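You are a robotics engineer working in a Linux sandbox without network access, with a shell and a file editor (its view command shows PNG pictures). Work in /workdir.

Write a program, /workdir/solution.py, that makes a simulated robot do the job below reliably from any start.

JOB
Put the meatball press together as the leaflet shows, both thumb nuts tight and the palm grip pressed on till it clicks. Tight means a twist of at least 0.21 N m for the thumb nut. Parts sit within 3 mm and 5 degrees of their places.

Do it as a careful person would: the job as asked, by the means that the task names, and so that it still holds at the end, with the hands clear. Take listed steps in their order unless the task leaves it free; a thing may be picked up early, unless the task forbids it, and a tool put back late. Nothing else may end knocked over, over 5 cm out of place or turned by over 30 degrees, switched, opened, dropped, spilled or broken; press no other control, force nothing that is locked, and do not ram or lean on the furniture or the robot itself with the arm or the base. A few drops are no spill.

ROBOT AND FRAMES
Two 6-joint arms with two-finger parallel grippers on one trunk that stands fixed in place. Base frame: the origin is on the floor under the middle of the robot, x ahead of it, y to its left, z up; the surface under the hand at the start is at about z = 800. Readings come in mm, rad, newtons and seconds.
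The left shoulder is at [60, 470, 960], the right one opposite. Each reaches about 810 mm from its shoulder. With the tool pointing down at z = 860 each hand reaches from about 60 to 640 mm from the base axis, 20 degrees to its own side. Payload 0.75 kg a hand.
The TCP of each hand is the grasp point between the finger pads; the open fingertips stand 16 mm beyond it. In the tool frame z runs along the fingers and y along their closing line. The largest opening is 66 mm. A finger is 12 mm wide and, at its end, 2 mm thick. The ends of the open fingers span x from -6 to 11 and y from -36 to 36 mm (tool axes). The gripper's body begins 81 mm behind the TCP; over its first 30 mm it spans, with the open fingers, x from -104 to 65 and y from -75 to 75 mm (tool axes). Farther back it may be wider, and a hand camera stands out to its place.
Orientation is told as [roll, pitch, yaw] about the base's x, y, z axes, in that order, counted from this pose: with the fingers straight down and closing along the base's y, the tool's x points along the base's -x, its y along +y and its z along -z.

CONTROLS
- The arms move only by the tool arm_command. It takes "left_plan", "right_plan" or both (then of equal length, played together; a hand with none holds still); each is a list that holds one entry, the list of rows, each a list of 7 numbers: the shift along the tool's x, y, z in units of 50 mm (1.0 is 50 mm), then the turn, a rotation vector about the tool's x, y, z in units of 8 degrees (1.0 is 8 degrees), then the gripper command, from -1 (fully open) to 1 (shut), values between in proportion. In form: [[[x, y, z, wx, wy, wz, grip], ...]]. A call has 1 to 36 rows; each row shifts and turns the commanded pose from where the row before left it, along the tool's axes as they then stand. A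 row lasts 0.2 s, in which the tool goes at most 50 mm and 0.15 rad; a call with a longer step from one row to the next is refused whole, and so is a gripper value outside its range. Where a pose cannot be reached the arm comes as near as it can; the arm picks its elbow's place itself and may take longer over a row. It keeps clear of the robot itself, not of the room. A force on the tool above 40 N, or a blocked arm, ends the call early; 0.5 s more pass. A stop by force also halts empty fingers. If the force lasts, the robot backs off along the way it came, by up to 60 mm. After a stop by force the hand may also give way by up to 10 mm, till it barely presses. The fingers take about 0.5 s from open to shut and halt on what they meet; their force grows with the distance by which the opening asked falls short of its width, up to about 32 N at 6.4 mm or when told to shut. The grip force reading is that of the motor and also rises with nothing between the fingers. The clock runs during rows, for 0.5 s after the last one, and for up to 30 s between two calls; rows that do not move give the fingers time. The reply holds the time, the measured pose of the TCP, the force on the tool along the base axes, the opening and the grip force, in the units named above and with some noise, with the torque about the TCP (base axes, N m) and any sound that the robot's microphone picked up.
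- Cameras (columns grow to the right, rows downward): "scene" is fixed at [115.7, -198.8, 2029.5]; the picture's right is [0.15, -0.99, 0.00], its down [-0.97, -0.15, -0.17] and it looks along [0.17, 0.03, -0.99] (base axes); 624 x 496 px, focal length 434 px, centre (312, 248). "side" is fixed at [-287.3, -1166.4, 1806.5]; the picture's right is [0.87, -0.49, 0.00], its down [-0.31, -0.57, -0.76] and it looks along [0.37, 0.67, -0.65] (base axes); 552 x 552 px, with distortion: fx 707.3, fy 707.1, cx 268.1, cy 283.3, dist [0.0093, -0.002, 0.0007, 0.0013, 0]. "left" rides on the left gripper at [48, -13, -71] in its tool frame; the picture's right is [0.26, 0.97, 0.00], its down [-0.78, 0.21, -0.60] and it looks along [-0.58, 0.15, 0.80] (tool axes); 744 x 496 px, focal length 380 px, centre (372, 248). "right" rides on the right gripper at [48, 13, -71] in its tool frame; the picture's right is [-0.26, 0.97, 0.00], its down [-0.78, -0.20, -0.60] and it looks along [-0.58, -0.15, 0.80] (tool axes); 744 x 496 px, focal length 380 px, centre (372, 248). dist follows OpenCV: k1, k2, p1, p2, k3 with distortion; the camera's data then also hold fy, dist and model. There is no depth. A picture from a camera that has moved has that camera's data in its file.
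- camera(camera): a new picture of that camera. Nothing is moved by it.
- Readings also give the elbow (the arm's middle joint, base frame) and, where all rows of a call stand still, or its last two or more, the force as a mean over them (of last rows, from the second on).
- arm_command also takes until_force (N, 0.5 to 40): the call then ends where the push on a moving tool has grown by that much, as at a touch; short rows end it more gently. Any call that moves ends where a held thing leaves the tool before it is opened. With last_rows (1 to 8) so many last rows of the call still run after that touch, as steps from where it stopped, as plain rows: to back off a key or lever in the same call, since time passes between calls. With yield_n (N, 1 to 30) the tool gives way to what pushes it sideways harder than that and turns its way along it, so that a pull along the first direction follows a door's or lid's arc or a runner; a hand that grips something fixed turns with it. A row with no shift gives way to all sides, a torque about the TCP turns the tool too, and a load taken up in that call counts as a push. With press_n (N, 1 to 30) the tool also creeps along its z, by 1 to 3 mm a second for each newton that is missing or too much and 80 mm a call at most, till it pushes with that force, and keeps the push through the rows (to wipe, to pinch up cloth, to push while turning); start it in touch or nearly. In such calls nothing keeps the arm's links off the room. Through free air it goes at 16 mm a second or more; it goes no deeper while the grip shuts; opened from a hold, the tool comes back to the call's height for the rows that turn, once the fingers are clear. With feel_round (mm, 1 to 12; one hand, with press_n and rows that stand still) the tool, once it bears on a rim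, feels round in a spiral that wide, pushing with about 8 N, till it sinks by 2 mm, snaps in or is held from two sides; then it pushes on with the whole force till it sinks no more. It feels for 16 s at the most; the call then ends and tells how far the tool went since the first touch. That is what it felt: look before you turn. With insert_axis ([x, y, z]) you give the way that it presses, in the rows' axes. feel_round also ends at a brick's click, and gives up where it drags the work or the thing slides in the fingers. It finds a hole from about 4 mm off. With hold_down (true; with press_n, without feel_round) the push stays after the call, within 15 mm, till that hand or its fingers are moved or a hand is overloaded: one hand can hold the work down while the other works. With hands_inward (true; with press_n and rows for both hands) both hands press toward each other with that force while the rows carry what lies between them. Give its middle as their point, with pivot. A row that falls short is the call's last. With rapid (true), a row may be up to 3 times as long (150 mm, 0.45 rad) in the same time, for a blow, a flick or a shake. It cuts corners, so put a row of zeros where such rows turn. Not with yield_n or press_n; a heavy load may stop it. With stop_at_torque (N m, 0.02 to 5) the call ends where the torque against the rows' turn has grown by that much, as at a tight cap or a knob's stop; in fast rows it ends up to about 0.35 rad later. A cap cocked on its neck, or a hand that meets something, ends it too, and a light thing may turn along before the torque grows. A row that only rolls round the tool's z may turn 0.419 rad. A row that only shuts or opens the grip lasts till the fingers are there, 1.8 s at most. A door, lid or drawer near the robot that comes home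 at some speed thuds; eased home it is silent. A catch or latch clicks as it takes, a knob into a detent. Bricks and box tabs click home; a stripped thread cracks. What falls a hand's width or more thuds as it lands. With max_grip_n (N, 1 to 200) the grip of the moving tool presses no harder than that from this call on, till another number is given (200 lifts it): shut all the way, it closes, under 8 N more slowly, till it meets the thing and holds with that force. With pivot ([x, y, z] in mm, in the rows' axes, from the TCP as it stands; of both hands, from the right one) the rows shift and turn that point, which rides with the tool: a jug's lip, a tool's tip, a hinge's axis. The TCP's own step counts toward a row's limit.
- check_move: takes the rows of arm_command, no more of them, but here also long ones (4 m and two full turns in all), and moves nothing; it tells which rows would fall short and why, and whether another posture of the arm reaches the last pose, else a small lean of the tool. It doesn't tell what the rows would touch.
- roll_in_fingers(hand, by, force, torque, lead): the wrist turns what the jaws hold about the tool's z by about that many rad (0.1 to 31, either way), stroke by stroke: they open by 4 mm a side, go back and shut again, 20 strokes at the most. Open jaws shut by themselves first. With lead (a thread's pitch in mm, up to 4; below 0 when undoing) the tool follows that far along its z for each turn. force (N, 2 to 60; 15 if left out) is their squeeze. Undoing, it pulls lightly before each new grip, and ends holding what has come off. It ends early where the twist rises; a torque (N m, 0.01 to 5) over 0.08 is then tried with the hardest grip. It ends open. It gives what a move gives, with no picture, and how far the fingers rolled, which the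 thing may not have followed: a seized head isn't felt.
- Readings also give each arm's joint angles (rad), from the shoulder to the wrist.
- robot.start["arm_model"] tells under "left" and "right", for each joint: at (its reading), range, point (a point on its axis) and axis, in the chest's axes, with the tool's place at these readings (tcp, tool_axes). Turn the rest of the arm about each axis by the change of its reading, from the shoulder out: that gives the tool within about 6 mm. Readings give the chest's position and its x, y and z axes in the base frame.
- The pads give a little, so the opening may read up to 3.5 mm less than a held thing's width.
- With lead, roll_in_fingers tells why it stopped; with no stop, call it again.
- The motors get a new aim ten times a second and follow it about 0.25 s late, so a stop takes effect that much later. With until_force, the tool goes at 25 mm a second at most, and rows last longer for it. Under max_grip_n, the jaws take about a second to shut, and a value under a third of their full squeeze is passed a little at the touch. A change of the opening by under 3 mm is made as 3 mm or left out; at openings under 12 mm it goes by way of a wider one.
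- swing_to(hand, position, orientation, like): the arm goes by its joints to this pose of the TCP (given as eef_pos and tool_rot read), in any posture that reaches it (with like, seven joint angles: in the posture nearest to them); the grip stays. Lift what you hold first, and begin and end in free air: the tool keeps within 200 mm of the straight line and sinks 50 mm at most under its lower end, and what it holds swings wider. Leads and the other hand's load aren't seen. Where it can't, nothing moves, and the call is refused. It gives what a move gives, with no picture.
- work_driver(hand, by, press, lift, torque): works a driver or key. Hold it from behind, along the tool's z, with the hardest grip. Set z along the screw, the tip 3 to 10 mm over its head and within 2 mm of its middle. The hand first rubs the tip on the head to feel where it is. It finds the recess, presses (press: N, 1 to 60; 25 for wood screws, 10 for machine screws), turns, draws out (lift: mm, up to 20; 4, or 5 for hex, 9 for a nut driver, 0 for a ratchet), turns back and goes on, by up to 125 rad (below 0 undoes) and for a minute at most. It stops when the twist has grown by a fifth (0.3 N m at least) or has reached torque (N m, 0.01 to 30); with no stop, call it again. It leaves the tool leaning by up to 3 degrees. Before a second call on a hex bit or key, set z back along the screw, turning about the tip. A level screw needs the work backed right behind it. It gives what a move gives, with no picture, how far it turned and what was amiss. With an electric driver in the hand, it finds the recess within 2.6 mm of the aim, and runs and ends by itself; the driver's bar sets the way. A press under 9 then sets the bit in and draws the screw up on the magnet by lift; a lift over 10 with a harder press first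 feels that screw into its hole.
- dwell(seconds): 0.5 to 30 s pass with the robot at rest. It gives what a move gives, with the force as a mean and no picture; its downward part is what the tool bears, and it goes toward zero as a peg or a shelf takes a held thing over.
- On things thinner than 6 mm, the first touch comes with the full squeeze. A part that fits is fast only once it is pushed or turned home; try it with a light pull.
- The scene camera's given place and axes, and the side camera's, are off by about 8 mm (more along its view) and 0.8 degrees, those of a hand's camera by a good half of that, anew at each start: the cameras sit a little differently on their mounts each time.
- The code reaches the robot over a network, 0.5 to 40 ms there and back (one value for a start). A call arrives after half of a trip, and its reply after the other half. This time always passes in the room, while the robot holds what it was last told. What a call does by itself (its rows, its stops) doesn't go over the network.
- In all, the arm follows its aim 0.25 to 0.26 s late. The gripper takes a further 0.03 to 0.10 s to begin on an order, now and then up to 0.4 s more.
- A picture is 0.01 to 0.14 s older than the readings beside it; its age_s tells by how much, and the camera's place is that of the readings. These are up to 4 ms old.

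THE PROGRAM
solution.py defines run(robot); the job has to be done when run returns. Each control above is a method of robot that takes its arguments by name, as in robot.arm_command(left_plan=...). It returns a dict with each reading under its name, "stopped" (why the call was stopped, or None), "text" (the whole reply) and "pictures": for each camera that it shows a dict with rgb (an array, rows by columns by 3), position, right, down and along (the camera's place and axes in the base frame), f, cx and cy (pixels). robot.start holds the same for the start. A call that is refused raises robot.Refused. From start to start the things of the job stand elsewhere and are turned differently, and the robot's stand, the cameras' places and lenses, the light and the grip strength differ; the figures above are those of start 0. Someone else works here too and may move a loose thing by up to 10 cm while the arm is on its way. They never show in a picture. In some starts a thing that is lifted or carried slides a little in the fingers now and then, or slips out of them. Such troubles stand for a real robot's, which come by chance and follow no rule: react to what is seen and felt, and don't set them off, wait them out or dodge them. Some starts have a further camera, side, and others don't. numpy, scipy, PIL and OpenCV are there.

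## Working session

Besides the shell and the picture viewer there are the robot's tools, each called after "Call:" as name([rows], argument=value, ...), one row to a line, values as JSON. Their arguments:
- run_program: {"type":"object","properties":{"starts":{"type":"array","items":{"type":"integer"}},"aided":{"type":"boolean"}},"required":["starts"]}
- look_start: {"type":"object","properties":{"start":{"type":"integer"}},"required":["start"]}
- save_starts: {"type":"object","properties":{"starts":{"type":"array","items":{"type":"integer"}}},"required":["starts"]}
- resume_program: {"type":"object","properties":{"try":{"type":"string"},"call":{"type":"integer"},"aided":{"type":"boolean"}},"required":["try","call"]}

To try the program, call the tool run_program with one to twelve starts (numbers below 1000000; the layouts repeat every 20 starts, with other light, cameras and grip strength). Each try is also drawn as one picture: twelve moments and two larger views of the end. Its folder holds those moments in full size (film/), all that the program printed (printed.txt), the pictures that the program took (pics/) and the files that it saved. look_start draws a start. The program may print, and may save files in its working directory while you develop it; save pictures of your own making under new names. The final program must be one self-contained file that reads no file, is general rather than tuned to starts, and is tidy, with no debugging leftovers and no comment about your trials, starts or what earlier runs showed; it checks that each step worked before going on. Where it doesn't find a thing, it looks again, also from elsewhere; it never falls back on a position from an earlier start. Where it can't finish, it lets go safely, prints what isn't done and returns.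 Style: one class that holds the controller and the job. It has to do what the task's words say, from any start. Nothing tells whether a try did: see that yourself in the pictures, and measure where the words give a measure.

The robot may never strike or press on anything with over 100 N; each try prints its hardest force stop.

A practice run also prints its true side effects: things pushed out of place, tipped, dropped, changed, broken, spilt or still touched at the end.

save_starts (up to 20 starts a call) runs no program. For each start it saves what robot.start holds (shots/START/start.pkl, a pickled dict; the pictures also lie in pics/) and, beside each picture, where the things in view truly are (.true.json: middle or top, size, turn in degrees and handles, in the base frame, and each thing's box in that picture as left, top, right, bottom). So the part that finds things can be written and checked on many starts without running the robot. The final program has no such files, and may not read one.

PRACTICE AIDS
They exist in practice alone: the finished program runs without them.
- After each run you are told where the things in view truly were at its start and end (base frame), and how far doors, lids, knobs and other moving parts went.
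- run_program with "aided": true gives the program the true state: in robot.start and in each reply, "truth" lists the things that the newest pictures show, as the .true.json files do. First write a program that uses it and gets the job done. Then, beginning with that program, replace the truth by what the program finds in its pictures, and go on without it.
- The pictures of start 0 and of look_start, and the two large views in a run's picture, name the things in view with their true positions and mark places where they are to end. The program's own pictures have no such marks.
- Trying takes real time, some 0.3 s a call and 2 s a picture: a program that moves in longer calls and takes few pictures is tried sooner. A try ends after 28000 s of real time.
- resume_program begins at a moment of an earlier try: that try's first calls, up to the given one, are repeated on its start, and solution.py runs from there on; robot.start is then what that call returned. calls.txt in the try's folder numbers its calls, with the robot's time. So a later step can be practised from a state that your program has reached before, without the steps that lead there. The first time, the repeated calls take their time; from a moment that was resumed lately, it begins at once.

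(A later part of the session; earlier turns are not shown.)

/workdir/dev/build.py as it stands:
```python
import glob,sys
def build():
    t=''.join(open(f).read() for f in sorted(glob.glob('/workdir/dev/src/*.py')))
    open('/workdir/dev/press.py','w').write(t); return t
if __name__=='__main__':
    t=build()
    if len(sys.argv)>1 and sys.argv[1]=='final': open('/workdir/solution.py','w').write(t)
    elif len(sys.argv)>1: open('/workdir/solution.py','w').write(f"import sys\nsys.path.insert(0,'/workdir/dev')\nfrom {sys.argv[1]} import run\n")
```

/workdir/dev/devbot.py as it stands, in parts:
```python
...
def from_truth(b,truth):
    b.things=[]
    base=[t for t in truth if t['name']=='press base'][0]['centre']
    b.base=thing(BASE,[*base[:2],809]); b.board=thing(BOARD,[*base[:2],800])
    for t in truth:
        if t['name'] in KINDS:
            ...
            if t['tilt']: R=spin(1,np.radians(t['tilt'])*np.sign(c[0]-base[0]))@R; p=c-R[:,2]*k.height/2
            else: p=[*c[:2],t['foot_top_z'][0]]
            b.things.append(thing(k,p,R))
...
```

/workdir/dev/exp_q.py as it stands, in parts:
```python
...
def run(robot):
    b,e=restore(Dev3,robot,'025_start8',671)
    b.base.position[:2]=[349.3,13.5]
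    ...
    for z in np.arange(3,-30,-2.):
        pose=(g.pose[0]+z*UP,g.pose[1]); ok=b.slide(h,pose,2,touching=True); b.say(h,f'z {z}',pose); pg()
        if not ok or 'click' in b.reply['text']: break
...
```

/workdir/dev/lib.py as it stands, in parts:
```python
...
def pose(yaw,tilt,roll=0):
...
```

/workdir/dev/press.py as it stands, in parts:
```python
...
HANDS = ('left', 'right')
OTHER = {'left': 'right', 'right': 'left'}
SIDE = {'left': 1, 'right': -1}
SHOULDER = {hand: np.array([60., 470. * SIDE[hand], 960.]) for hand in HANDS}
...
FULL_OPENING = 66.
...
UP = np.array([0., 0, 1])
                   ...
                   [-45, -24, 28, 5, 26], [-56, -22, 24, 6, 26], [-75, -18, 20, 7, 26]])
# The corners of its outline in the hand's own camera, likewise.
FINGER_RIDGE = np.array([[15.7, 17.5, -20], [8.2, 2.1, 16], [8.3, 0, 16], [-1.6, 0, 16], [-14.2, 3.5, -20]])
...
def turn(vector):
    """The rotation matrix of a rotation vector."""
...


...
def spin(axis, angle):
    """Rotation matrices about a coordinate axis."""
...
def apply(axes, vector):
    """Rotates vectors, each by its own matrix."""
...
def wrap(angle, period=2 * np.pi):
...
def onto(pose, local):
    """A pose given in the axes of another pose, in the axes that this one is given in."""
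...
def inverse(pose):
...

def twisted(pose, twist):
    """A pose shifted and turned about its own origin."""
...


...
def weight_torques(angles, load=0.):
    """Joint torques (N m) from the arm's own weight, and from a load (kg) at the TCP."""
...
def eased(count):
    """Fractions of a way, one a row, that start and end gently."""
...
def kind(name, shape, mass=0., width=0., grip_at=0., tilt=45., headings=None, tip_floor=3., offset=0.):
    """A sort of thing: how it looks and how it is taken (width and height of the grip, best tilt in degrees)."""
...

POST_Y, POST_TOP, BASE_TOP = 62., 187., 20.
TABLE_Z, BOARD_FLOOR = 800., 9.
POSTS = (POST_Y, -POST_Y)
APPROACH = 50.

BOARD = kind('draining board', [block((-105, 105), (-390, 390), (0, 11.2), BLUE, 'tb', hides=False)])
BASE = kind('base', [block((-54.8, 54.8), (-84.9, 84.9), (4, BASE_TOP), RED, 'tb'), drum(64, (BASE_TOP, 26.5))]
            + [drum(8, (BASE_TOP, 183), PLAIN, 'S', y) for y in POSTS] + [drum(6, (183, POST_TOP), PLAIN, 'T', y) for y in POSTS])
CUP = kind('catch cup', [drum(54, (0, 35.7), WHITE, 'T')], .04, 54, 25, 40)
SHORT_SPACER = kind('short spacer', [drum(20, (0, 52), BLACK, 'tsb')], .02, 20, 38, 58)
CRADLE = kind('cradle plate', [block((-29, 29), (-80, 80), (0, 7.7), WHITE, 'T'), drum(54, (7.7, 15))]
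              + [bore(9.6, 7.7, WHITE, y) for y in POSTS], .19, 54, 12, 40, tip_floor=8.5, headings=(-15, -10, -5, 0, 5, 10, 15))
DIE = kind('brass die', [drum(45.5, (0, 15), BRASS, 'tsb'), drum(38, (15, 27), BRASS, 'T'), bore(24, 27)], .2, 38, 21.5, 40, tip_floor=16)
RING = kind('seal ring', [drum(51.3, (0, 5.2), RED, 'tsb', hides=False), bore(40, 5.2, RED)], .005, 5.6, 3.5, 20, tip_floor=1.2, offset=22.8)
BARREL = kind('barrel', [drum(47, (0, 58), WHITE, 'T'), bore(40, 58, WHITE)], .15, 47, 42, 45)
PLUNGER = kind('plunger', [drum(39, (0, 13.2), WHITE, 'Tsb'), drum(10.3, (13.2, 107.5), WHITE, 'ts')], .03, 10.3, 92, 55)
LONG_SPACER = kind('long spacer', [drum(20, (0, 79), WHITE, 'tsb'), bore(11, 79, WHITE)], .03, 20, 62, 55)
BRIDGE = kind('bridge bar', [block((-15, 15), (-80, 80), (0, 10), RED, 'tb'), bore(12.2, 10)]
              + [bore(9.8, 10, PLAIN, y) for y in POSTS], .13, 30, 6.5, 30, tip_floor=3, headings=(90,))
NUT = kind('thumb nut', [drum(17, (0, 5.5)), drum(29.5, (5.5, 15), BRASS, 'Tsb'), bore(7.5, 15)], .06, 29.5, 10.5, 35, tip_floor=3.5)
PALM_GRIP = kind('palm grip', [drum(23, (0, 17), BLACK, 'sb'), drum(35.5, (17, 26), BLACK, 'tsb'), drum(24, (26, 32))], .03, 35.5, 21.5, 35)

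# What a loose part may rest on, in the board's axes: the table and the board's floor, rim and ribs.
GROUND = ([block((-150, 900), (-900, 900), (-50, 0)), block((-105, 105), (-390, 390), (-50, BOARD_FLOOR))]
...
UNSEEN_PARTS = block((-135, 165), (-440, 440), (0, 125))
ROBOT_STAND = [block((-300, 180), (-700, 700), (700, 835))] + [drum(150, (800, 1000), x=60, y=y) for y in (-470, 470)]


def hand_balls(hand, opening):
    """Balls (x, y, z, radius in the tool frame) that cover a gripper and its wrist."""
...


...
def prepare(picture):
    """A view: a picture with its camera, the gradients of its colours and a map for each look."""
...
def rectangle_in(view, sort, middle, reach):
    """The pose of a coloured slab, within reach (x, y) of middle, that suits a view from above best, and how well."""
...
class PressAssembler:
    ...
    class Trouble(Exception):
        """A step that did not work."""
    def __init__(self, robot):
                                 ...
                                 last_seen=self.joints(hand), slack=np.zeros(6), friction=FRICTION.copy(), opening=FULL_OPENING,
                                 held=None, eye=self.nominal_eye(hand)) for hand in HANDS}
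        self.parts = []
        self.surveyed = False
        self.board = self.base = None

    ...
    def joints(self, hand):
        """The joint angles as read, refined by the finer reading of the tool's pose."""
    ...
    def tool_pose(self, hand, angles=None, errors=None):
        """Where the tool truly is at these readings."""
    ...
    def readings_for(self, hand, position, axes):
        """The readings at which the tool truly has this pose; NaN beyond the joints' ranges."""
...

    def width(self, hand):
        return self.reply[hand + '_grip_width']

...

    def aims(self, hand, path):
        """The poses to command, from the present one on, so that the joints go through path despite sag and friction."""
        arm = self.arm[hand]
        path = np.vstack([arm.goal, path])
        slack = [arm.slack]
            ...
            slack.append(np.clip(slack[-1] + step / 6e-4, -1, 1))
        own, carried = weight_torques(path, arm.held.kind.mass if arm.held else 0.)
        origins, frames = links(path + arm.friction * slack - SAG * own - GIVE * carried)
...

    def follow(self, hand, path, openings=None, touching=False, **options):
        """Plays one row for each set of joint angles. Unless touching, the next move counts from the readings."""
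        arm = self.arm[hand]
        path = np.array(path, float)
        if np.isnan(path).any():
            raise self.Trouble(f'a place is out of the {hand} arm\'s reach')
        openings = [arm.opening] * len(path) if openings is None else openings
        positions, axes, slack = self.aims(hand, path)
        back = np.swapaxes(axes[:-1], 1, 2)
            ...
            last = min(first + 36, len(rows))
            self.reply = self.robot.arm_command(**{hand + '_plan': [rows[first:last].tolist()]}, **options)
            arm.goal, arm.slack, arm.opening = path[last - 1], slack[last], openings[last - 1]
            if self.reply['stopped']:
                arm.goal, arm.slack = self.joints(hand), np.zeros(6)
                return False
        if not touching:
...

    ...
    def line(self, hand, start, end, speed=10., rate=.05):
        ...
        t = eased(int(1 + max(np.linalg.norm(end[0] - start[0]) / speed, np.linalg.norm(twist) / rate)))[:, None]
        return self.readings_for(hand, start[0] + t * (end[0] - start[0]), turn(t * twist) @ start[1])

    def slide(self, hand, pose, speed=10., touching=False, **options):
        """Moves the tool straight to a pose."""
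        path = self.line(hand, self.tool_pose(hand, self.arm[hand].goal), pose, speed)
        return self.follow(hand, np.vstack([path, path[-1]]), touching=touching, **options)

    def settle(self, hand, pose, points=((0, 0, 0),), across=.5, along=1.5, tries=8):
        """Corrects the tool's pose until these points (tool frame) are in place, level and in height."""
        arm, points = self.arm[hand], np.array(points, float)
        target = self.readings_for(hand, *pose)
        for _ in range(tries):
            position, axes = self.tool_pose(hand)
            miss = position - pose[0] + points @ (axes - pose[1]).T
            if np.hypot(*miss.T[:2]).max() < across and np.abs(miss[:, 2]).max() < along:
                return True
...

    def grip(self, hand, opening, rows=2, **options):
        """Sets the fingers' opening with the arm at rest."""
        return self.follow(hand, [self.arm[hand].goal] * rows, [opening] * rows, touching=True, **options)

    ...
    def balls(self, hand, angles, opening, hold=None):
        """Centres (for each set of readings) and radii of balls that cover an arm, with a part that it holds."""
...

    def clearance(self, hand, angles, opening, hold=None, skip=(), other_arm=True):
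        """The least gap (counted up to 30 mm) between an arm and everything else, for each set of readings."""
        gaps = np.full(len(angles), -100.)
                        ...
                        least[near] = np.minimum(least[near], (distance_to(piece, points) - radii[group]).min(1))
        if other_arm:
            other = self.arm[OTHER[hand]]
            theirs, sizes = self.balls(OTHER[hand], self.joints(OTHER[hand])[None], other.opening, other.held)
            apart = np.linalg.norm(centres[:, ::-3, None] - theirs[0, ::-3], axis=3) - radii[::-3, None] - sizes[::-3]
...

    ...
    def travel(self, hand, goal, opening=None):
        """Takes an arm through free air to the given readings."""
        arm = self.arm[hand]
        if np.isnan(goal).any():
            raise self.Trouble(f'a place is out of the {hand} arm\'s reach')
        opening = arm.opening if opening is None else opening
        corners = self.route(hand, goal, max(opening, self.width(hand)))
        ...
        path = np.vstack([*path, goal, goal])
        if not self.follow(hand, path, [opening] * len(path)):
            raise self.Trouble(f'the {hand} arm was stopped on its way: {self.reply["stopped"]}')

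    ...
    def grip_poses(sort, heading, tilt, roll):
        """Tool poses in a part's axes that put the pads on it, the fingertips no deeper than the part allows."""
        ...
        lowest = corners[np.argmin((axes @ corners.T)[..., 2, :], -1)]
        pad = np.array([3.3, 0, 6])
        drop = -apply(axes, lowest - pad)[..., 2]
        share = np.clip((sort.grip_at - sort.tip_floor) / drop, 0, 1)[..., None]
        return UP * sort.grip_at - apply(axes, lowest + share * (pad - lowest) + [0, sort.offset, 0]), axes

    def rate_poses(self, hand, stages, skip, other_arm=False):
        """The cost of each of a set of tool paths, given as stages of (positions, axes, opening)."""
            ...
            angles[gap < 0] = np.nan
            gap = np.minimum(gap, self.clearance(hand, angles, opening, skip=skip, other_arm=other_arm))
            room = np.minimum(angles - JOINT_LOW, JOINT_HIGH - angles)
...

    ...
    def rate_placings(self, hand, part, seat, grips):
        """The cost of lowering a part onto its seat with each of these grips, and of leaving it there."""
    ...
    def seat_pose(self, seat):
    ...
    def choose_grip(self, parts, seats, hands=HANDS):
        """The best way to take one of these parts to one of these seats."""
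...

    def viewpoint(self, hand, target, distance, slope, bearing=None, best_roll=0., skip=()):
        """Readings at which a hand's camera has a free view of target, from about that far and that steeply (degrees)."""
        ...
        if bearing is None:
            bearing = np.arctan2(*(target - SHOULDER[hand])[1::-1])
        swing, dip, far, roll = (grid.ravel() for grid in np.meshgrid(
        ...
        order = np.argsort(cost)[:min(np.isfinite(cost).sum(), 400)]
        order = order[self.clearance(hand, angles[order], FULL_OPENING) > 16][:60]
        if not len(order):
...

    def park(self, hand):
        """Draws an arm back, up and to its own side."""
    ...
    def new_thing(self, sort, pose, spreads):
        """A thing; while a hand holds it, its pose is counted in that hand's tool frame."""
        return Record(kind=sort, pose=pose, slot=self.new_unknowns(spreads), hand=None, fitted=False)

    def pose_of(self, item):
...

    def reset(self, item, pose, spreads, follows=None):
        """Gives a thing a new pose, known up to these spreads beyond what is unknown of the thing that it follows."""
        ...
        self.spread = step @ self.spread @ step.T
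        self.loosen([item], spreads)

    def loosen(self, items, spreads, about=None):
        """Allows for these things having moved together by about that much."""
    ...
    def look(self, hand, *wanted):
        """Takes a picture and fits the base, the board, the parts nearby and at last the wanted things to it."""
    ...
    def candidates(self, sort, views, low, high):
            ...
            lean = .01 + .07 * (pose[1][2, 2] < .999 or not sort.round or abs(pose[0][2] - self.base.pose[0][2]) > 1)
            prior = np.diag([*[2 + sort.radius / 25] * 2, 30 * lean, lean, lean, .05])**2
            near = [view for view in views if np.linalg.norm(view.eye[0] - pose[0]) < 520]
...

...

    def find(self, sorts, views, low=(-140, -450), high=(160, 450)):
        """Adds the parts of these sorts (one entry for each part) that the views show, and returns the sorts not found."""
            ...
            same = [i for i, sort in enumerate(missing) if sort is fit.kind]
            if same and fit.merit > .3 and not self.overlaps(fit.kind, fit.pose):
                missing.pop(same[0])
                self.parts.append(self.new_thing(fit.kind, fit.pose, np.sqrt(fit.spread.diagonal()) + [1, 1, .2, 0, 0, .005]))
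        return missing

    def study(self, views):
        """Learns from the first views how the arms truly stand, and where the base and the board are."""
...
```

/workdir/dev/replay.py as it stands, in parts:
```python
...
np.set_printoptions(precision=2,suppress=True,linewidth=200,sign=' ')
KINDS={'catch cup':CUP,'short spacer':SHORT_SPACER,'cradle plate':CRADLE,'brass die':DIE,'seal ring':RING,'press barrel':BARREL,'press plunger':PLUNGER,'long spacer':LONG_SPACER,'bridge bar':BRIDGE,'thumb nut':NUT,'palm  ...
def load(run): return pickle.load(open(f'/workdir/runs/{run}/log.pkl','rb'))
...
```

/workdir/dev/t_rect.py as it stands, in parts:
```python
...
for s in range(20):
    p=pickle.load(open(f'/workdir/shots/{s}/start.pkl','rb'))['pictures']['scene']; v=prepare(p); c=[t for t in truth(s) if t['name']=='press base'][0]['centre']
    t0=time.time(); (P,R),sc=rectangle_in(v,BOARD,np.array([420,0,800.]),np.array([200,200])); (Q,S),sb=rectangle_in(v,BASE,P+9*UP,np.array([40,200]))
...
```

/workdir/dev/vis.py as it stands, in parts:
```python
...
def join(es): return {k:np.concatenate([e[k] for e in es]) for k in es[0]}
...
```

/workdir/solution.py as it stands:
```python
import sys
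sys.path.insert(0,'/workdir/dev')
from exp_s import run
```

```bash
cd /workdir/dev; python3 - <<'E'
import re
def sub(p,a,b,n=1):
    t=open(p).read(); assert a in t,(p,a); open(p,'w').write(t.replace(a,b) if n==0 else t.replace(a,b,n))
sub('src/05_geom.py','''def twisted(pose''','''def raised(pose, height):
    return pose[0] + UP * height, pose[1]


def backed(pose, distance):
    """A tool's pose drawn back along its fingers."""
    return pose[0] - distance * pose[1][..., 2], pose[1]


def bearing_of(vector):
    return np.arctan2(vector[..., 1], vector[..., 0])


def twisted(pose''')
sub('src/07_shapes.py','''# What a loose part may rest on''','''

def seat(sort, z, *gates, y=0.):
    """A part's place on the base, and what it is threaded on or into on its way there, each with the height where that begins."""
    return Record(kind=sort, y=y, z=z, gates=gates, drop=gates[0][1] - z, part=None)


def leaflet_seats():
    """The seats of the parts, step by step."""
    posts = BASE, POST_TOP
    return [[seat(CUP, BASE_TOP, (BASE, 26.5))], [seat(SHORT_SPACER, BASE_TOP, posts, y=y) for y in POSTS], [seat(CRADLE, 72, posts)],
            [seat(DIE, 80, (CRADLE, 87))], [seat(RING, 95, (DIE, 107))], [seat(BARREL, 100, (DIE, 107))], [seat(PLUNGER, 107, (BARREL, 158))],
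            [seat(LONG_SPACER, 80, posts, y=y) for y in POSTS], [seat(BRIDGE, 159, (PLUNGER, ROD_TOP), posts)],
            [seat(NUT, 176, posts, y=y) for y in POSTS], [seat(PALM_GRIP, 202.5, (PLUNGER, ROD_TOP))]]


NUT_HOME, THREAD_PITCH = 169., 1.25
NUT_TWIST = .29  # N m, safely above the 0.21 that counts as tight

# What a loose part may rest on''')
sub('src/07_shapes.py','POST_Y, POST_TOP, BASE_TOP = 62., 187., 20.','POST_Y, POST_TOP, BASE_TOP, ROD_TOP = 62., 187., 20., 214.5')
sub('src/07_shapes.py','''def hand_balls''','''# The first views of each hand: target (x, y towards its own side), distance, slope (degrees), swing, roll, opening.
SURVEY = ((-30, 10, 330, 55, 0, 0, 66), (-20, 60, 270, 45, .5, .6, 30), (20, 170, 300, 60, -.4, -.6, 66),
          (-100, 170, 300, 72, 0, 0, 12), (10, 320, 300, 55, .5, .5, 66), (-100, 350, 290, 70, -.3, -.5, 66))


def hand_balls''')
sub('src/07_shapes.py','''1000) for y in (-470, 470)]\n\n\n#''' if 0 else '''for y in (-470, 470)]\n\n\n#''','''for y in (-470, 470)]\n\n#''')
sub('src/00_head.py','''# The corners of its outline''','''PAD = np.array([3.3, 0, 6])
# The corners of its outline''')
sub('src/30_plan.py','''        pad = np.array([3.3, 0, 6])
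        drop = -apply(axes, lowest - pad)[..., 2]''','''        drop = -apply(axes, lowest - PAD)[..., 2]''')
sub('src/30_plan.py','lowest + share * (pad - lowest)','lowest + share * (PAD - lowest)')
sub('src/10_class.py','held=None, eye','held=None, push=0., eye')
sub('src/10_class.py','''        self.parts = []''','''        self.steps = leaflet_seats()
        self.parts = []''')
sub('src/20_motion.py','weight_torques(path, arm.held.kind.mass if arm.held else 0.)','weight_torques(path, (arm.held.kind.mass if arm.held else 0.) - push[:, None, None] / 9.81)')
sub('src/20_motion.py','''    def aims(self, hand, path):
        """The poses to command, from the present one on, so that the joints go through path despite sag and friction."""
        arm = self.arm[hand]
        path = np.vstack([arm.goal, path])''','''    def aims(self, hand, path, pushes):
        """The poses to command, from the present one on, so that the joints go through path despite sag, friction and pushing down."""
        arm = self.arm[hand]
        path, push = np.vstack([arm.goal, path]), np.r_[arm.push, pushes]''')
sub('src/20_motion.py','''touching=False, **options):
        """Plays one row for each set of joint angles. Unless touching, the next move counts from the readings."""''','''touching=False, push=0.):
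        """Plays one row for each set of joint angles. Unless touching, a stop is trouble and the next move counts from the readings."""''')
sub('src/20_motion.py','''        positions, axes, slack = self.aims(hand, path)''','''        pushes = np.linspace(arm.push, push, len(path) + 1)[1:]
        positions, axes, slack = self.aims(hand, path, pushes)''')
sub('src/20_motion.py','''tolist()]}, **options)
            arm.goal, arm.slack, arm.opening = path[last - 1], slack[last], openings[last - 1]
            if self.reply['stopped']:
                arm.goal, arm.slack = self.joints(hand), np.zeros(6)
                return False''','''tolist()]})
            arm.goal, arm.slack, arm.opening, arm.push = path[last - 1], slack[last], openings[last - 1], pushes[last - 1]
            if self.reply['stopped']:
                arm.goal, arm.slack, arm.push = self.joints(hand), np.zeros(6), 0.
                if not touching:
                    raise self.Trouble(f'the {hand} arm was stopped: {self.reply["stopped"]}')
                return False''')
sub('src/20_motion.py','''touching=False, **options):
        """Moves the tool straight''','''touching=False):
        """Moves the tool straight''')
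sub('src/20_motion.py','touching=touching, **options)','touching=touching)')
sub('src/20_motion.py','rows=2, **options):','rows=2):')
sub('src/20_motion.py','touching=True, **options)','touching=True)')
sub('src/20_motion.py','''    def settle(self''','''    def miss(self, hand, pose, points=((0, 0, 0),)):
        """How far these points (tool frame) are at most from where a pose would have them: level, and in height."""
        position, axes = self.tool_pose(hand)
        miss = position - pose[0] + np.array(points, float) @ (axes - pose[1]).T
        return np.array([np.hypot(*miss.T[:2]).max(), np.abs(miss[:, 2]).max()])

    def settle(self''')
sub('src/20_motion.py','''        arm, points = self.arm[hand], np.array(points, float)
        target = self.readings_for(hand, *pose)
        for _ in range(tries):
            position, axes = self.tool_pose(hand)
            miss = position - pose[0] + points @ (axes - pose[1]).T
            if np.hypot(*miss.T[:2]).max() < across and np.abs(miss[:, 2]).max() < along:''','''        arm, target = self.arm[hand], self.reach(hand, pose)
        for _ in range(tries):
            if (self.miss(hand, pose, points) < [across, along]).all():''')
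sub('src/10_class.py','''        self.board = self.base = None''','''        self.board = self.base = None''')
sub('src/20_motion.py','''    def width(self''','''    def reach(self, hand, pose):
        """The readings for a pose that the arm has to get to."""
        angles = self.readings_for(hand, *pose)
        if np.isnan(angles).any():
            raise self.Trouble(f'a place is out of the {hand} arm\\'s reach')
        return angles

    def width(self''') if 'def width' in open('src/20_motion.py').read() else None
sub('src/20_motion.py','''        if np.isnan(path).any():
            raise self.Trouble(f'a place is out of the {hand} arm\\'s reach')
''','')
sub('src/20_motion.py','return self.readings_for(hand, start[0] + t * (end[0] - start[0]), turn(t * twist) @ start[1])','return self.reach(hand, (start[0] + t * (end[0] - start[0]), turn(t * twist) @ start[1]))')
sub('src/30_plan.py','''        if np.isnan(goal).any():
            raise self.Trouble(f'a place is out of the {hand} arm\\'s reach')
''','')
sub('src/30_plan.py','''        if not self.follow(hand, path, [opening] * len(path)):
            raise self.Trouble(f'the {hand} arm was stopped on its way: {self.reply["stopped"]}')''','''        self.follow(hand, path, [opening] * len(path))''')
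sub('src/30_plan.py','''skip=(), other_arm=True):
        """The least gap (counted up to 30 mm) between an arm and everything else, for each set of readings."""''','''skip=(), others=None):
        """The least gap (counted up to 30 mm) between an arm and everything else, the other arm being at these readings."""''')
sub('src/30_plan.py','''        if other_arm:
            other = self.arm[OTHER[hand]]
            theirs, sizes = self.balls(OTHER[hand], self.joints(OTHER[hand])[None], other.opening, other.held)''','''        for readings in [self.joints(OTHER[hand])] if others is None else others:
            theirs, sizes = self.balls(OTHER[hand], readings[None], self.width(OTHER[hand]), self.arm[OTHER[hand]].held)''')
sub('src/30_plan.py','stages, skip, other_arm=False):','stages, skip):')
sub('src/30_plan.py','other_arm=other_arm','others=()')
sub('src/35_views.py','best_roll=0., skip=()):','best_roll=0., skip=(), others=None):')
sub('src/35_views.py','self.clearance(hand, angles[order], FULL_OPENING) > 16','self.clearance(hand, angles[order], FULL_OPENING, others=others) > 16')
sub('src/35_views.py','np.arctan2(*(target - SHOULDER[hand])[1::-1])','bearing_of(target - SHOULDER[hand])')
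sub('src/40_belief.py','''    def reset(self, item, pose, spreads, follows=None):''','''    def reset(self, item, pose, spreads, follows=None, about=None):''')
sub('src/40_belief.py','self.loosen([item], spreads)','self.loosen([item], spreads, about)')
sub('src/40_belief.py','hand=None, fitted=False','hand=None, seat=None')
sub('src/40_belief.py','fit.merit > .3 and','fit.merit > least and')
sub('src/40_belief.py','def find(self, sorts, views, low','def find(self, sorts, views, least, low')
sub('src/40_belief.py','[1, 1, .2, 0, 0, .005]','[1, 1, .2, 0, 0, .005] - [0, 0, 0, 0, 0, 0]' if 0 else '[1, 1, .2, 0, 0, .005]')
sub('src/40_belief.py','lean, lean, .05])**2','lean, lean, .001 if sort.round else .05])**2')
E
grep -n "def width" -r src; cat > src/45_search.py <<'E'

    def tour(self, hand, stops, take_view):
        """Takes a hand's camera to these stops (see SURVEY) and yields its views."""
        for x, y, distance, slope, swing, roll, opening in stops:
            target = onto(self.board.pose, (np.array([x, y * SIDE[hand], 20]), np.eye(3)))[0]
            bearing = bearing_of(target - SHOULDER[hand]) + swing * SIDE[hand]
            angles = self.viewpoint(hand, target, distance, slope, bearing, roll * SIDE[hand], self.parts)
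            if angles is not None:
                self.travel(hand, angles, opening)
                yield take_view(hand)

    def survey(self):
        """Finds the board, the base and the loose parts."""
        self.board = self.new_thing(BOARD, None, [3, 3, .05, 1e-4, 1e-4, .005])
        self.base = self.new_thing(BASE, None, [3, 3, .1, 3e-4, 3e-4, .02])
        self.board.pose = rectangle_in(prepare(self.reply['pictures']['scene']), BOARD, *BOARD_REGION)[0]
        self.base.pose = raised(self.board.pose, BOARD_FLOOR)
        for hand in HANDS:
            self.park(hand)
        scene = prepare(self.robot.camera(camera='scene')['pictures']['scene'])
        self.board.pose, blue = rectangle_in(scene, BOARD, *BOARD_REGION)
        self.base.pose, red = rectangle_in(scene, BASE, self.board.pose[0] + UP * BOARD_FLOOR, (60, 300))
        if min(blue, red) < .2:
            raise self.Trouble('the base on its board was not found')
        self.loosen([self.board, self.base], [15, 15, 0, 0, 0, .014])
        views = []
        for hand in HANDS:
            views += self.tour(hand, SURVEY, self.view_from)
            self.park(hand)
        self.study(views)
        self.surveyed = not self.find(self.unknown_parts(), views, .2)

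    def unknown_parts(self):
        """The sort of each part whose whereabouts are not known."""
        sorts = [seat.kind for step in self.steps for seat in step]
        for part in self.parts:
            sorts.pop([sort.name for sort in sorts].index(part.kind.name))
        return sorts

    def forget(self, part):
        """Gives up a part's place; the search for it will begin there."""
        self.last_known = (self.pose_of(part)[0] - self.board.pose[0]) @ self.board.pose[1]
        self.parts = [other for other in self.parts if other is not part]
        self.surveyed = False
        if part.hand:
            self.arm[part.hand].held = None

    def search(self):
        """Looks from ever more places for the parts whose whereabouts are not known."""
        x, y = self.last_known[:2]
        nearest = 'left' if y > 0 else 'right'
        close = [(x - 40, abs(y), 300, 70, 0, 0, FULL_OPENING), (x - 30, abs(y), 260, 50, .5, .3, FULL_OPENING)]
        views = []
        for hand, stops in ((nearest, close), (nearest, SURVEY), (OTHER[nearest], SURVEY)):
            self.park(OTHER[hand])
            views += self.tour(hand, stops, self.look)
            limits = ((x - 130, y - 130), (x + 130, y + 130)) if stops is close else ()
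            self.surveyed = not self.find(self.unknown_parts(), views, .2 if hand != nearest else .3, *limits)
            if self.surveyed:
                return
        raise self.Trouble('not found: ' + ', '.join(sort.name for sort in self.unknown_parts()))
E
cat > src/50_handling.py <<'E'

    # ------------------------------------------------------------ taking a part

    def holds(self, hand, sort):
        return abs(self.width(hand) - sort.width + 1) < min(4.5, .6 * sort.width)

    def confirm_hold(self, plan):
        if not self.holds(plan.hand, plan.part.kind):
            self.forget(plan.part)
            raise self.Trouble(f'the {plan.part.kind.name} is not in the fingers')

    def take(self, plan):
        """Grips a part and lifts it."""
        hand, part, sort = plan.hand, plan.part, plan.part.kind
        self.park(OTHER[hand])
        self.travel(hand, self.reach(hand, backed(onto(part.pose, plan.grip), APPROACH)), min(sort.width + 14, FULL_OPENING))
        self.loosen([part], [3, 3, .2, .003, .003, 0 if sort.round else .03])
        self.look(hand, part)
        if not part.fit.good:
            self.forget(part)
            raise self.Trouble(f'the {sort.name} is not where it was')
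        self.settle(hand, backed(onto(part.pose, plan.grip), APPROACH), across=2.5, along=2.5)
        self.slide(hand, onto(part.pose, plan.grip), 8)
        self.look(hand, part)
        self.settle(hand, onto(part.pose, plan.grip), across=1, along=1)
        self.grip(hand, 0, 4)
        self.arm[hand].goal, plan.origin = self.joints(hand), self.tool_pose(hand)
        position, axes = onto(inverse(plan.origin), part.pose)
        position[1] = sort.offset - axes[1, 2] * sort.grip_at
        self.reset(part, (position, axes), [1.5, .7, 1.5, .02, .03, .02], about=PAD)
        part.hand, self.arm[hand].held = hand, part
        self.confirm_hold(plan)
        self.slide(hand, raised(plan.origin, 45), 8)
        self.inspect(plan, [hand])

    def inspect(self, plan, hands):
        """Measures, through these hands' cameras, how a part lies in the fingers and how it stands to the press."""
        self.confirm_hold(plan)
        self.loosen([plan.part], [2.5, .2, 2.5, .01, .07, .01], PAD)
        seen = False
        for hand in hands:
            self.look(hand, plan.part)
            seen |= plan.part.fit.good
        return seen

    # ------------------------------------------------------------ fitting it

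    def height(self, part):
        return self.pose_of(part)[0][2] - self.base.pose[0][2]

    def aim(self, plan, height):
        """The tool's pose with the held part upright at this height, in line with the thing that guides it."""
        point = onto(plan.guide.pose, (np.array([0, plan.seat.y, height - self.height(plan.guide)]), np.eye(3)))[0]
        return onto((point, self.base.pose[1] @ spin(2, plan.yaw)), inverse(plan.part.pose))

    def guide(self, sort):
        return self.base if sort is BASE else next(part for part in self.parts if part.kind is sort)

    def allow_for_touch(self):
        """The press stands loose and its parts have play, so each touch may shift them."""
        fitted = [part for part in self.parts if part.seat]
        self.loosen([self.base] + fitted, [1.2, 1.2, 0, 0, 0, .012])
        for part in fitted:
            self.loosen([part], [.3, .3, .1, .004, .004, 0 if part.kind.round else .004])

    def bring(self, plan):
        """Carries a part to above its seat, and takes the other hand's camera to where it sees that from the side."""
        hand, seat, part = plan.hand, plan.seat, plan.part
        yaws = np.radians(np.arange(0, 360, 10 if part.kind.round else 180))
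        costs = self.rate_placings(hand, part, seat, onto((np.zeros(3), spin(2, yaws)), inverse(part.pose)))
        if np.isinf(costs.min()):
            raise self.Trouble(f'the {part.kind.name} cannot be fitted as it lies in the fingers')
        plan.yaw, plan.guide = yaws[costs.argmin()], self.guide(seat.gates[0][0])
        stages = [self.reach(hand, self.aim(plan, seat.z + rise)) for rise in np.linspace(seat.drop + 14, 0, 3)]
        self.travel(hand, stages[0])
        target = self.seat_pose(seat)[0] + UP * (.35 * seat.drop + 8)
        across = bearing_of(self.tool_pose(hand)[1][:, 2]) + SIDE[hand] * np.pi / 2
        natural = bearing_of(target - SHOULDER[OTHER[hand]])
        angles = self.viewpoint(OTHER[hand], target, 190 + .4 * seat.drop, 25, natural + .5 * wrap(across - natural, np.pi), 0, [self.base], stages)
        plan.watchers = [hand]
        if angles is not None:
            self.travel(OTHER[hand], angles, FULL_OPENING)
            plan.watchers = [OTHER[hand], hand]

    def line_up(self, plan, height):
        """Brings a held part over its guide, by sight."""
        ends = [0] if plan.part.kind.round else POSTS
        for _ in range(3):
            points = [onto(plan.part.pose, (np.array([0, y, 0]), np.eye(3)))[0] for y in ends]
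            miss = self.miss(plan.hand, self.aim(plan, height), points)
            self.settle(plan.hand, self.aim(plan, height), points, .5 + .2 * (len(ends) - 1))
            if (miss < [1.5, 3]).all():
                return
            self.inspect(plan, plan.watchers)

    def wiggle(self, plan, start, end, radius):
        """Lowers a held part from one height to another in small circles."""
        rows = np.arange(1, 23)
        circles = spin(2, rows * 2 * np.pi / 7)[..., 0] * radius * np.minimum(1, np.minimum(rows / 4, (22 - rows) / 3))[:, None]
        position, axes = self.aim(plan, start)
        positions = position + circles + np.minimum(rows / 19, 1)[:, None] * (self.aim(plan, end)[0] - position)
        self.follow(plan.hand, self.reach(plan.hand, (positions, np.broadcast_to(axes, (len(rows), 3, 3)))), touching=True)
        self.allow_for_touch()

    def relax(self, hand):
        """Takes the load off whatever the tool touches."""
        self.slide(hand, raised(self.tool_pose(hand), .5), touching=True)

    def thread(self, plan, entry):
        """Gets a held part onto or into its guide, which begins at this height."""
        low, enough = max(entry - 14, plan.seat.z - 4), max(entry - 7, plan.seat.z + 2.5)
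        for _ in range(4):
            self.inspect(plan, plan.watchers)
            self.line_up(plan, entry + 6)
            for start, radius in ((entry + 5, 1.2), (low, 2.5)):
                self.wiggle(plan, start, low, radius)
                if self.height(plan.part) < enough:
                    break
            self.inspect(plan, plan.watchers)
            if self.height(plan.part) < enough:
                return
            self.slide(plan.hand, raised(self.tool_pose(plan.hand), entry + 9 - self.height(plan.part)), 5)
        raise self.Trouble(f'the {plan.part.kind.name} does not go on')

    def lower(self, plan):
        """Takes a held part all the way down to its seat."""
        seat = plan.seat
        for sort, entry in seat.gates:
            plan.guide = self.guide(sort)
            if entry < self.height(plan.part) - 16:
                self.slide(plan.hand, self.aim(plan, entry + 8), 5)
            self.thread(plan, entry)
        if self.height(plan.part) > seat.z + 1.5:
            self.slide(plan.hand, self.aim(plan, seat.z - 4), 8, touching=True)
            self.allow_for_touch()
        for radius in (1.2, 2.5, None):
            self.confirm_hold(plan)
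            if self.height(plan.part) < seat.z + 2.5:
                return
            if radius:
                self.wiggle(plan, self.height(plan.part) - 2, seat.z - 4, radius)
        raise self.Trouble(f'the {plan.part.kind.name} sticks above its seat')

    def release(self, plan):
        """Lets go of a part on its seat, and draws the hand back."""
        hand, part = plan.hand, plan.part
        self.relax(hand)
        self.grip(hand, min(part.kind.width + 9, FULL_OPENING), 3)
        self.arm[hand].held = part.hand = None
        part.seat, plan.seat.part = plan.seat, part
        self.reset(part, (self.seat_pose(plan.seat)[0], self.base.pose[1] @ spin(2, plan.yaw)),
                   [1, 1, 1, .012, .012, 0 if part.kind.round else .008], self.base)
        self.back_off(hand)
        self.allow_for_touch()
        for each in plan.watchers:
            self.look(each, part)

    def back_off(self, hand):
        self.slide(hand, raised(backed(self.tool_pose(hand), 45), 3), 8)

    def press_home(self, plan):
        """Pushes the held palm grip down, ever harder, till it clicks."""
        self.relax(plan.hand)
        place = self.arm[plan.hand].goal
        for push in np.arange(8, 44, 3):
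            moved = self.follow(plan.hand, [place] * 3, touching=True, push=push)
            clicked = any(word in self.reply['text'].partition('heard:')[2] for word in ('snap', 'click'))
            if clicked or not moved:
                break
        self.follow(plan.hand, [self.joints(plan.hand)] * 4, touching=True)
        if not clicked:
            raise self.Trouble('the palm grip does not click')
E
cat > src/60_nuts.py <<'E'

    # ------------------------------------------------------------ tightening the nuts

    def on_nut(self, nut, height, headings, tilt):
        """Tool poses that grip a nut, at this height on its post, from these headings."""
        headings = np.asarray(headings, float)
        grips = self.grip_poses(NUT, headings, np.full(headings.shape, tilt), np.zeros(headings.shape))
        return onto(self.base.pose, (grips[0] + [0, nut.seat.y, 0] + np.multiply.outer(height, UP), grips[1]))

    def choose_strokes(self, nut):
        """The hand, the tilt and the headings for the longest and easiest strokes on a nut."""
        headings, best = np.radians(np.arange(180, -181, -6)), Record(cost=np.inf)
        for hand, tilt in product(HANDS, np.radians([28, 35, 45])):
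            stages = [(*backed(self.on_nut(nut, height, headings, tilt), back), 42) for height, back in ((NUT_HOME, 0), (nut.seat.z, 20))]
            costs = self.rate_poses(hand, stages, [nut])
            for steps in (5, 4, 3, 2):
                windows = np.lib.stride_tricks.sliding_window_view(costs, 4 * steps + 1)
                cost = windows.mean(1) + .5 * windows.max(1) + 12 / steps + ((np.degrees(tilt) - NUT.tilt) / 12)**2
                if cost.min() < best.cost:
                    best = Record(cost=cost.min(), hand=hand, tilt=tilt, headings=headings[cost.argmin():][:4 * steps + 1:4], free=[])
        if np.isinf(best.cost):
            raise self.Trouble('no hand can turn the thumb nut')
        return best

    def swing(self, nut, start, end):
        """Turns the hand round a nut from one heading to another, and tells the twist (N m) that then works against tightening."""
        strokes = nut.strokes
        share = np.r_[eased(int(1 + abs(end - start) / .1)), 1]
        self.follow(strokes.hand, self.reach(strokes.hand, self.on_nut(nut, strokes.height, start + share * (end - start), strokes.tilt)), touching=True)
        lever = (self.tool_pose(strokes.hand)[0] - self.seat_pose(nut.seat)[0]) / 1000
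        return self.reply[strokes.hand + '_moment'][2] + np.cross(lever, self.reply[strokes.hand + '_force'])[2]

    def stroke(self, nut):
        """Grips a nut, turns it on and lets go. Tells whether it is tight."""
        strokes, hand = nut.strokes, nut.strokes.hand
        self.settle(hand, self.on_nut(nut, strokes.height, strokes.headings[0], strokes.tilt), across=.8, along=1)
        self.grip(hand, 0, 4)
        if not self.holds(hand, NUT):
            raise self.Trouble('the fingers missed the thumb nut')
        heading, twists, rise = strokes.headings[0], [], 0.
        while heading > strokes.headings[-1] + .01 and rise < NUT_TWIST:
            wanted = heading - .08 if rise > .1 or strokes.snug else strokes.headings[strokes.headings < heading - .01][0]
            twists.append(self.swing(nut, heading, wanted))
            heading = wanted
            if len(strokes.free) > 1:
                rise = twists[-1] - np.interp(-heading, -strokes.headings[1:], np.median(strokes.free, 0))
        strokes.snug = rise > .1
        if len(twists) == len(strokes.headings) - 1 and not strokes.snug:
            strokes.free.append(twists)
        strokes.height = max(strokes.height - THREAD_PITCH * (strokes.headings[0] - heading) / (2 * np.pi), NUT_HOME + .3)
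        self.grip(hand, 42)
        if rise < NUT_TWIST:
            self.swing(nut, heading, strokes.headings[0])
        self.arm[hand].goal = self.joints(hand)
        return rise >= NUT_TWIST

    def tighten(self, nut):
        """Runs a nut down its post, stroke by stroke, till it is tight."""
        if not hasattr(nut, 'strokes'):
            nut.strokes = self.choose_strokes(nut)
            nut.strokes.height, nut.strokes.snug = nut.seat.z, False
        strokes, hand = nut.strokes, nut.strokes.hand
        self.park(OTHER[hand])
        first = self.on_nut(nut, strokes.height, strokes.headings[0], strokes.tilt)
        self.travel(hand, self.reach(hand, backed(first, 40)), 42)
        self.look(hand, nut)
        self.slide(hand, self.on_nut(nut, strokes.height, strokes.headings[0], strokes.tilt))
        for count in range(int(60 / np.ptp(strokes.headings))):
            if count % 5 == 0:
                self.look(hand, nut)
            tight = self.stroke(nut)
            self.allow_for_touch()
            self.reset(nut, raised(self.seat_pose(nut.seat), strokes.height - nut.seat.z), [.4, .4, .7, .01, .01, 0], self.base)
            if tight:
                return self.back_off(hand)
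        raise self.Trouble('a thumb nut does not get tight')
E
cat > src/70_job.py <<'E'

    # ------------------------------------------------------------ the job

    def fit_part(self, seats):
        """Fits a loose part to one of these seats."""
        if self.unknown_parts():
            self.search()
        plan = self.choose_grip([part for part in self.parts if part.kind is seats[0].kind and not part.seat], seats)
        if np.isinf(plan.cost):
            raise self.Trouble(f'there is no way to grip the {seats[0].kind.name}')
        self.take(plan)
        self.bring(plan)
        self.lower(plan)
        if plan.part.kind is PALM_GRIP:
            self.press_home(plan)
        self.release(plan)

    def recover(self):
        """Frees the hands after a step that went wrong."""
        for hand in HANDS:
            if self.arm[hand].held:
                raise self.Trouble('still holding')

    def attempt(self, action, *arguments):
        """Does a step, and does it anew where it goes wrong."""
        for left in range(3, -1, -1):
            try:
                return action(*arguments)
            except self.Trouble as trouble:
                print('Trouble:', trouble)
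                self.recover()
                if not left:
                    raise

    def assemble(self):
        for step in self.steps:
            while free := [seat for seat in step if not seat.part]:
                self.attempt(self.fit_part, free)
            if step[0].kind is NUT and not self.tight:
                for seat in step + step[:1]:
                    self.attempt(self.tighten, seat.part)
                self.tight = True

    def work(self):
        self.survey()
        self.assemble()
        for hand in HANDS:
            self.park(hand)
E
python3 - <<'E'
def sub(p,a,b,n=1):
    t=open(p).read(); assert a in t,(p,a); open(p,'w').write(t.replace(a,b) if n==0 else t.replace(a,b,n))
sub('/workdir/dev/src/10_class.py','self.surveyed = False','self.surveyed = self.tight = False\n        self.last_known = np.zeros(3)')
sub('/workdir/dev/src/07_shapes.py','APPROACH = 50.','APPROACH = 50.\nBOARD_REGION = np.array([420, 0, TABLE_Z]), (220, 220)  # the middle of the table in front of the robot, and how far round it')
E
python3 build.py; grep -n "def reach\|def width" press.py
```

```text
src/20_motion.py:47:    def width(self, hand):
654:    def reach(self, hand, pose):
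661:    def width(self, hand):
```

```bash
cd /workdir/dev; cat > dev.py <<'E'
import pickle,time,sys,traceback,os
from press import *
import press
np.set_printoptions(precision=1,suppress=True,linewidth=200)
KINDS={'catch cup':CUP,'short spacer':SHORT_SPACER,'cradle plate':CRADLE,'brass die':DIE,'seal ring':RING,'press barrel':BARREL,'press plunger':PLUNGER,'long spacer':LONG_SPACER,'bridge bar':BRIDGE,'thumb nut':NUT,'palm grip':PALM_GRIP}
def _kinds(): return {k:v for k,v in vars(press).items() if isinstance(v,Record) and hasattr(v,'shape') and hasattr(v,'mass')}
class _P(pickle.Pickler):
    def persistent_id(s,o):
        if isinstance(o,Record) and hasattr(o,'mass'):
            for k,v in _kinds().items():
                if v is o: return k
class _U(pickle.Unpickler):
    def persistent_load(s,k): return _kinds()[k]
def f1(v): return '('+','.join(f'{x:.1f}' for x in v).replace('-0.0','0').replace('.0','')+')'
class Tap:
    def __init__(s,robot,n=0): s.r=robot; s.start=robot.start; s.Refused=robot.Refused; s.n=n; s.log=[]; s.truth=robot.start.get('truth',[]); s.last=None
    def __getattr__(s,k):
        def f(**a):
            s.n+=1; r=getattr(s.r,k)(**a)
            if k=='camera': s.last=r
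            s.log.append((s.n,k,a,{**r,'pictures':{c:{x:y for x,y in p.items() if x!='rgb'} for c,p in r.get('pictures',{}).items()}}))
            if r.get('truth'): s.truth=r['truth']
            if r.get('stopped'): print(f'  #{s.n} STOPPED',r['stopped'])
            if 'heard' in r.get('text',''): print(f'  #{s.n} HEARD',r['text'].partition('heard:')[2][:60].split('\n')[0])
            return r
        return f
class Dev(PressAssembler):
    saving=True
    def save(s,name,**extra):
        if s.saving:
            with open(name,'wb') as f: _P(f).dump(({k:v for k,v in s.__dict__.items() if k!='robot'},extra))
    def error(s,item):
        T=s.robot.truth; b=[t for t in T if t['name']=='press base']
        if b: s.tb=b[0]
        c=[t for t in T if KINDS.get(t['name']) is item.kind]
        if not c or not hasattr(s,'tb'): return ''
        P,R=s.pose_of(item); mine=(P+R[:,2]*item.kind.height/2-s.base.pose[0])@s.base.pose[1]
        rel=[(np.array(t['centre'])-[*s.tb['centre'][:2],809])@spin(2,np.radians(s.tb['yaw']+90)) for t in c]
        i=np.argmin([np.linalg.norm(r-mine) for r in rel])
        return f'at{f1(mine)} e{f1(mine-rel[i])} t{np.degrees(np.arccos(min(R[2,2],1))):.0f}/{c[i]["tilt"]}'
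    def look(s,hand,*wanted):
        n=s.robot.n+1; s.save(f'look_{n}.pkl',hand=hand,wanted=wanted); t0=time.time()
        v=super().look(hand,*wanted)
        q=lambda f:f'{f.quality*100:.0f}/{f.support:.0f}/s{f.surprise:.0f}'+('' if f.good else '!') if f.count else '-'
        bad=[f'{p.kind.name}:{q(p.fit)}' for p in s.parts if hasattr(p,'fit') and p.fit.count>25 and not p.fit.good and p not in wanted and getattr(p.fit,'told',0)==0]
        for p in s.parts:
            if hasattr(p,'fit'): p.fit.told=1
        print(f'  #{n} {hand[0]} B{q(s.base.fit)}',*[f'{q(w.fit)} {s.error(w)}' for w in wanted],*bad,flush=True)
        return v
    def view_from(s,hand):
        v=super().view_from(hand); v.n=s.robot.n; return v
    def state(s,h,tag):
        r=s.reply; print(f'  #{s.robot.n} {tag} F{f1(r[h+"_force"])} w{r[h+"_grip_width"]}',flush=True)
    def wiggle(s,plan,start,end,radius):
        super().wiggle(plan,start,end,radius); s.state(plan.hand,f'wiggle {radius} to {end:.0f}: {s.height(plan.part):.1f}')
    def release(s,plan):
        s.state(plan.hand,f'release at {s.height(plan.part):.1f}'); super().release(plan)
    def take(s,plan):
        print(f'== {plan.part.kind.name} {plan.hand} {f1(plan.style)} y{plan.seat.y:.0f} cost {plan.cost:.1f} #{s.robot.n} t{s.reply["time"]:.0f} real {time.time()-T0:.0f}',flush=True); super().take(plan)
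    def fit_part(s,seats):
        s.save(f'state_{s.robot.n}.pkl'); super().fit_part(seats)
    def tighten(s,nut):
        s.save(f'state_{s.robot.n}.pkl'); print(f'== tighten y{nut.seat.y} #{s.robot.n} real {time.time()-T0:.0f}'); super().tighten(nut); print('   ',nut.strokes.hand,np.degrees(nut.strokes.tilt),np.degrees(nut.strokes.headings))
    def swing(s,nut,a,b):
        t=super().swing(nut,a,b)
        if b<a: s.tw.append(t)
        return t
    def stroke(s,nut):
        s.tw=[]; r=super().stroke(nut); c=[t for t in s.robot.truth if t['name']=='thumb nut' and abs(t['centre'][1]-nut.pose[0][1])<30]
        print(f'    #{s.robot.n}',' '.join(f'{t*100:.0f}' for t in s.tw),*[(t['foot_top_z'][0]-809,t['yaw']) for t in c],f'{nut.strokes.height:.1f}',flush=True); return r
    def find(s,sorts,views,*a):
        s.save(f'find_{s.robot.n}.pkl',sorts=sorts,views=[Record(n=v.n,hand=v.hand,angles=v.angles,opening=v.opening,balls=v.balls) for v in views],a=a)
        n=len(s.parts); m=super().find(sorts,views,*a); t=s.robot.truth
        if len(sorts)==14: s.robot.truth=s.robot.start.get('truth',[])
        for p in s.parts[n:]: print('  found',p.kind.name,max(f'{f.merit:.2f}' for f in s.last_fits if f.pose is p.pose),s.error(p))
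        s.robot.truth=t; s.last_fits=None; print('  missing',[k.name for k in m],f'real {time.time()-T0:.0f}',flush=True); return m
T0=time.time()
def load_state(path,robot,cls=Dev):
    d,extra=_U(open(path,'rb')).load(); b=cls.__new__(cls); b.__dict__.update(d); b.robot=robot; return b,Record(**extra)
def guarded(f,n=0):
    def run(robot):
        t=Tap(robot,n)
        try: f(t)
        except Exception: traceback.print_exc(file=sys.stdout)
        print(f'end #{t.n} real {time.time()-T0:.0f}'); pickle.dump(t.log,open('log.pkl','wb'))
    return run
run=guarded(lambda t:Dev(t).work())
def resumed(path,n):
    def f(t):
        b,_=load_state(f'/workdir/runs/{path}/state_{n}.pkl',t); b.reply=t.start; b.finish()
    return guarded(f,n)
E
python3 - <<'E'
def sub(p,a,b,n=1):
    t=open(p).read(); assert a in t,(p,a); open(p,'w').write(t.replace(a,b) if n==0 else t.replace(a,b,n))
sub('/workdir/dev/src/70_job.py','''    def work(self):
        self.survey()
        self.assemble()
        for hand in HANDS:
            self.park(hand)''','''    def finish(self):
        self.assemble()
        for hand in HANDS:
            self.park(hand)

    def work(self):
        self.survey()
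        self.finish()''')
E
python3 build.py dev; cat ../solution.py; python3 -c "import dev"
```

```text
import sys
sys.path.insert(0,'/workdir/dev')
from dev import run
```

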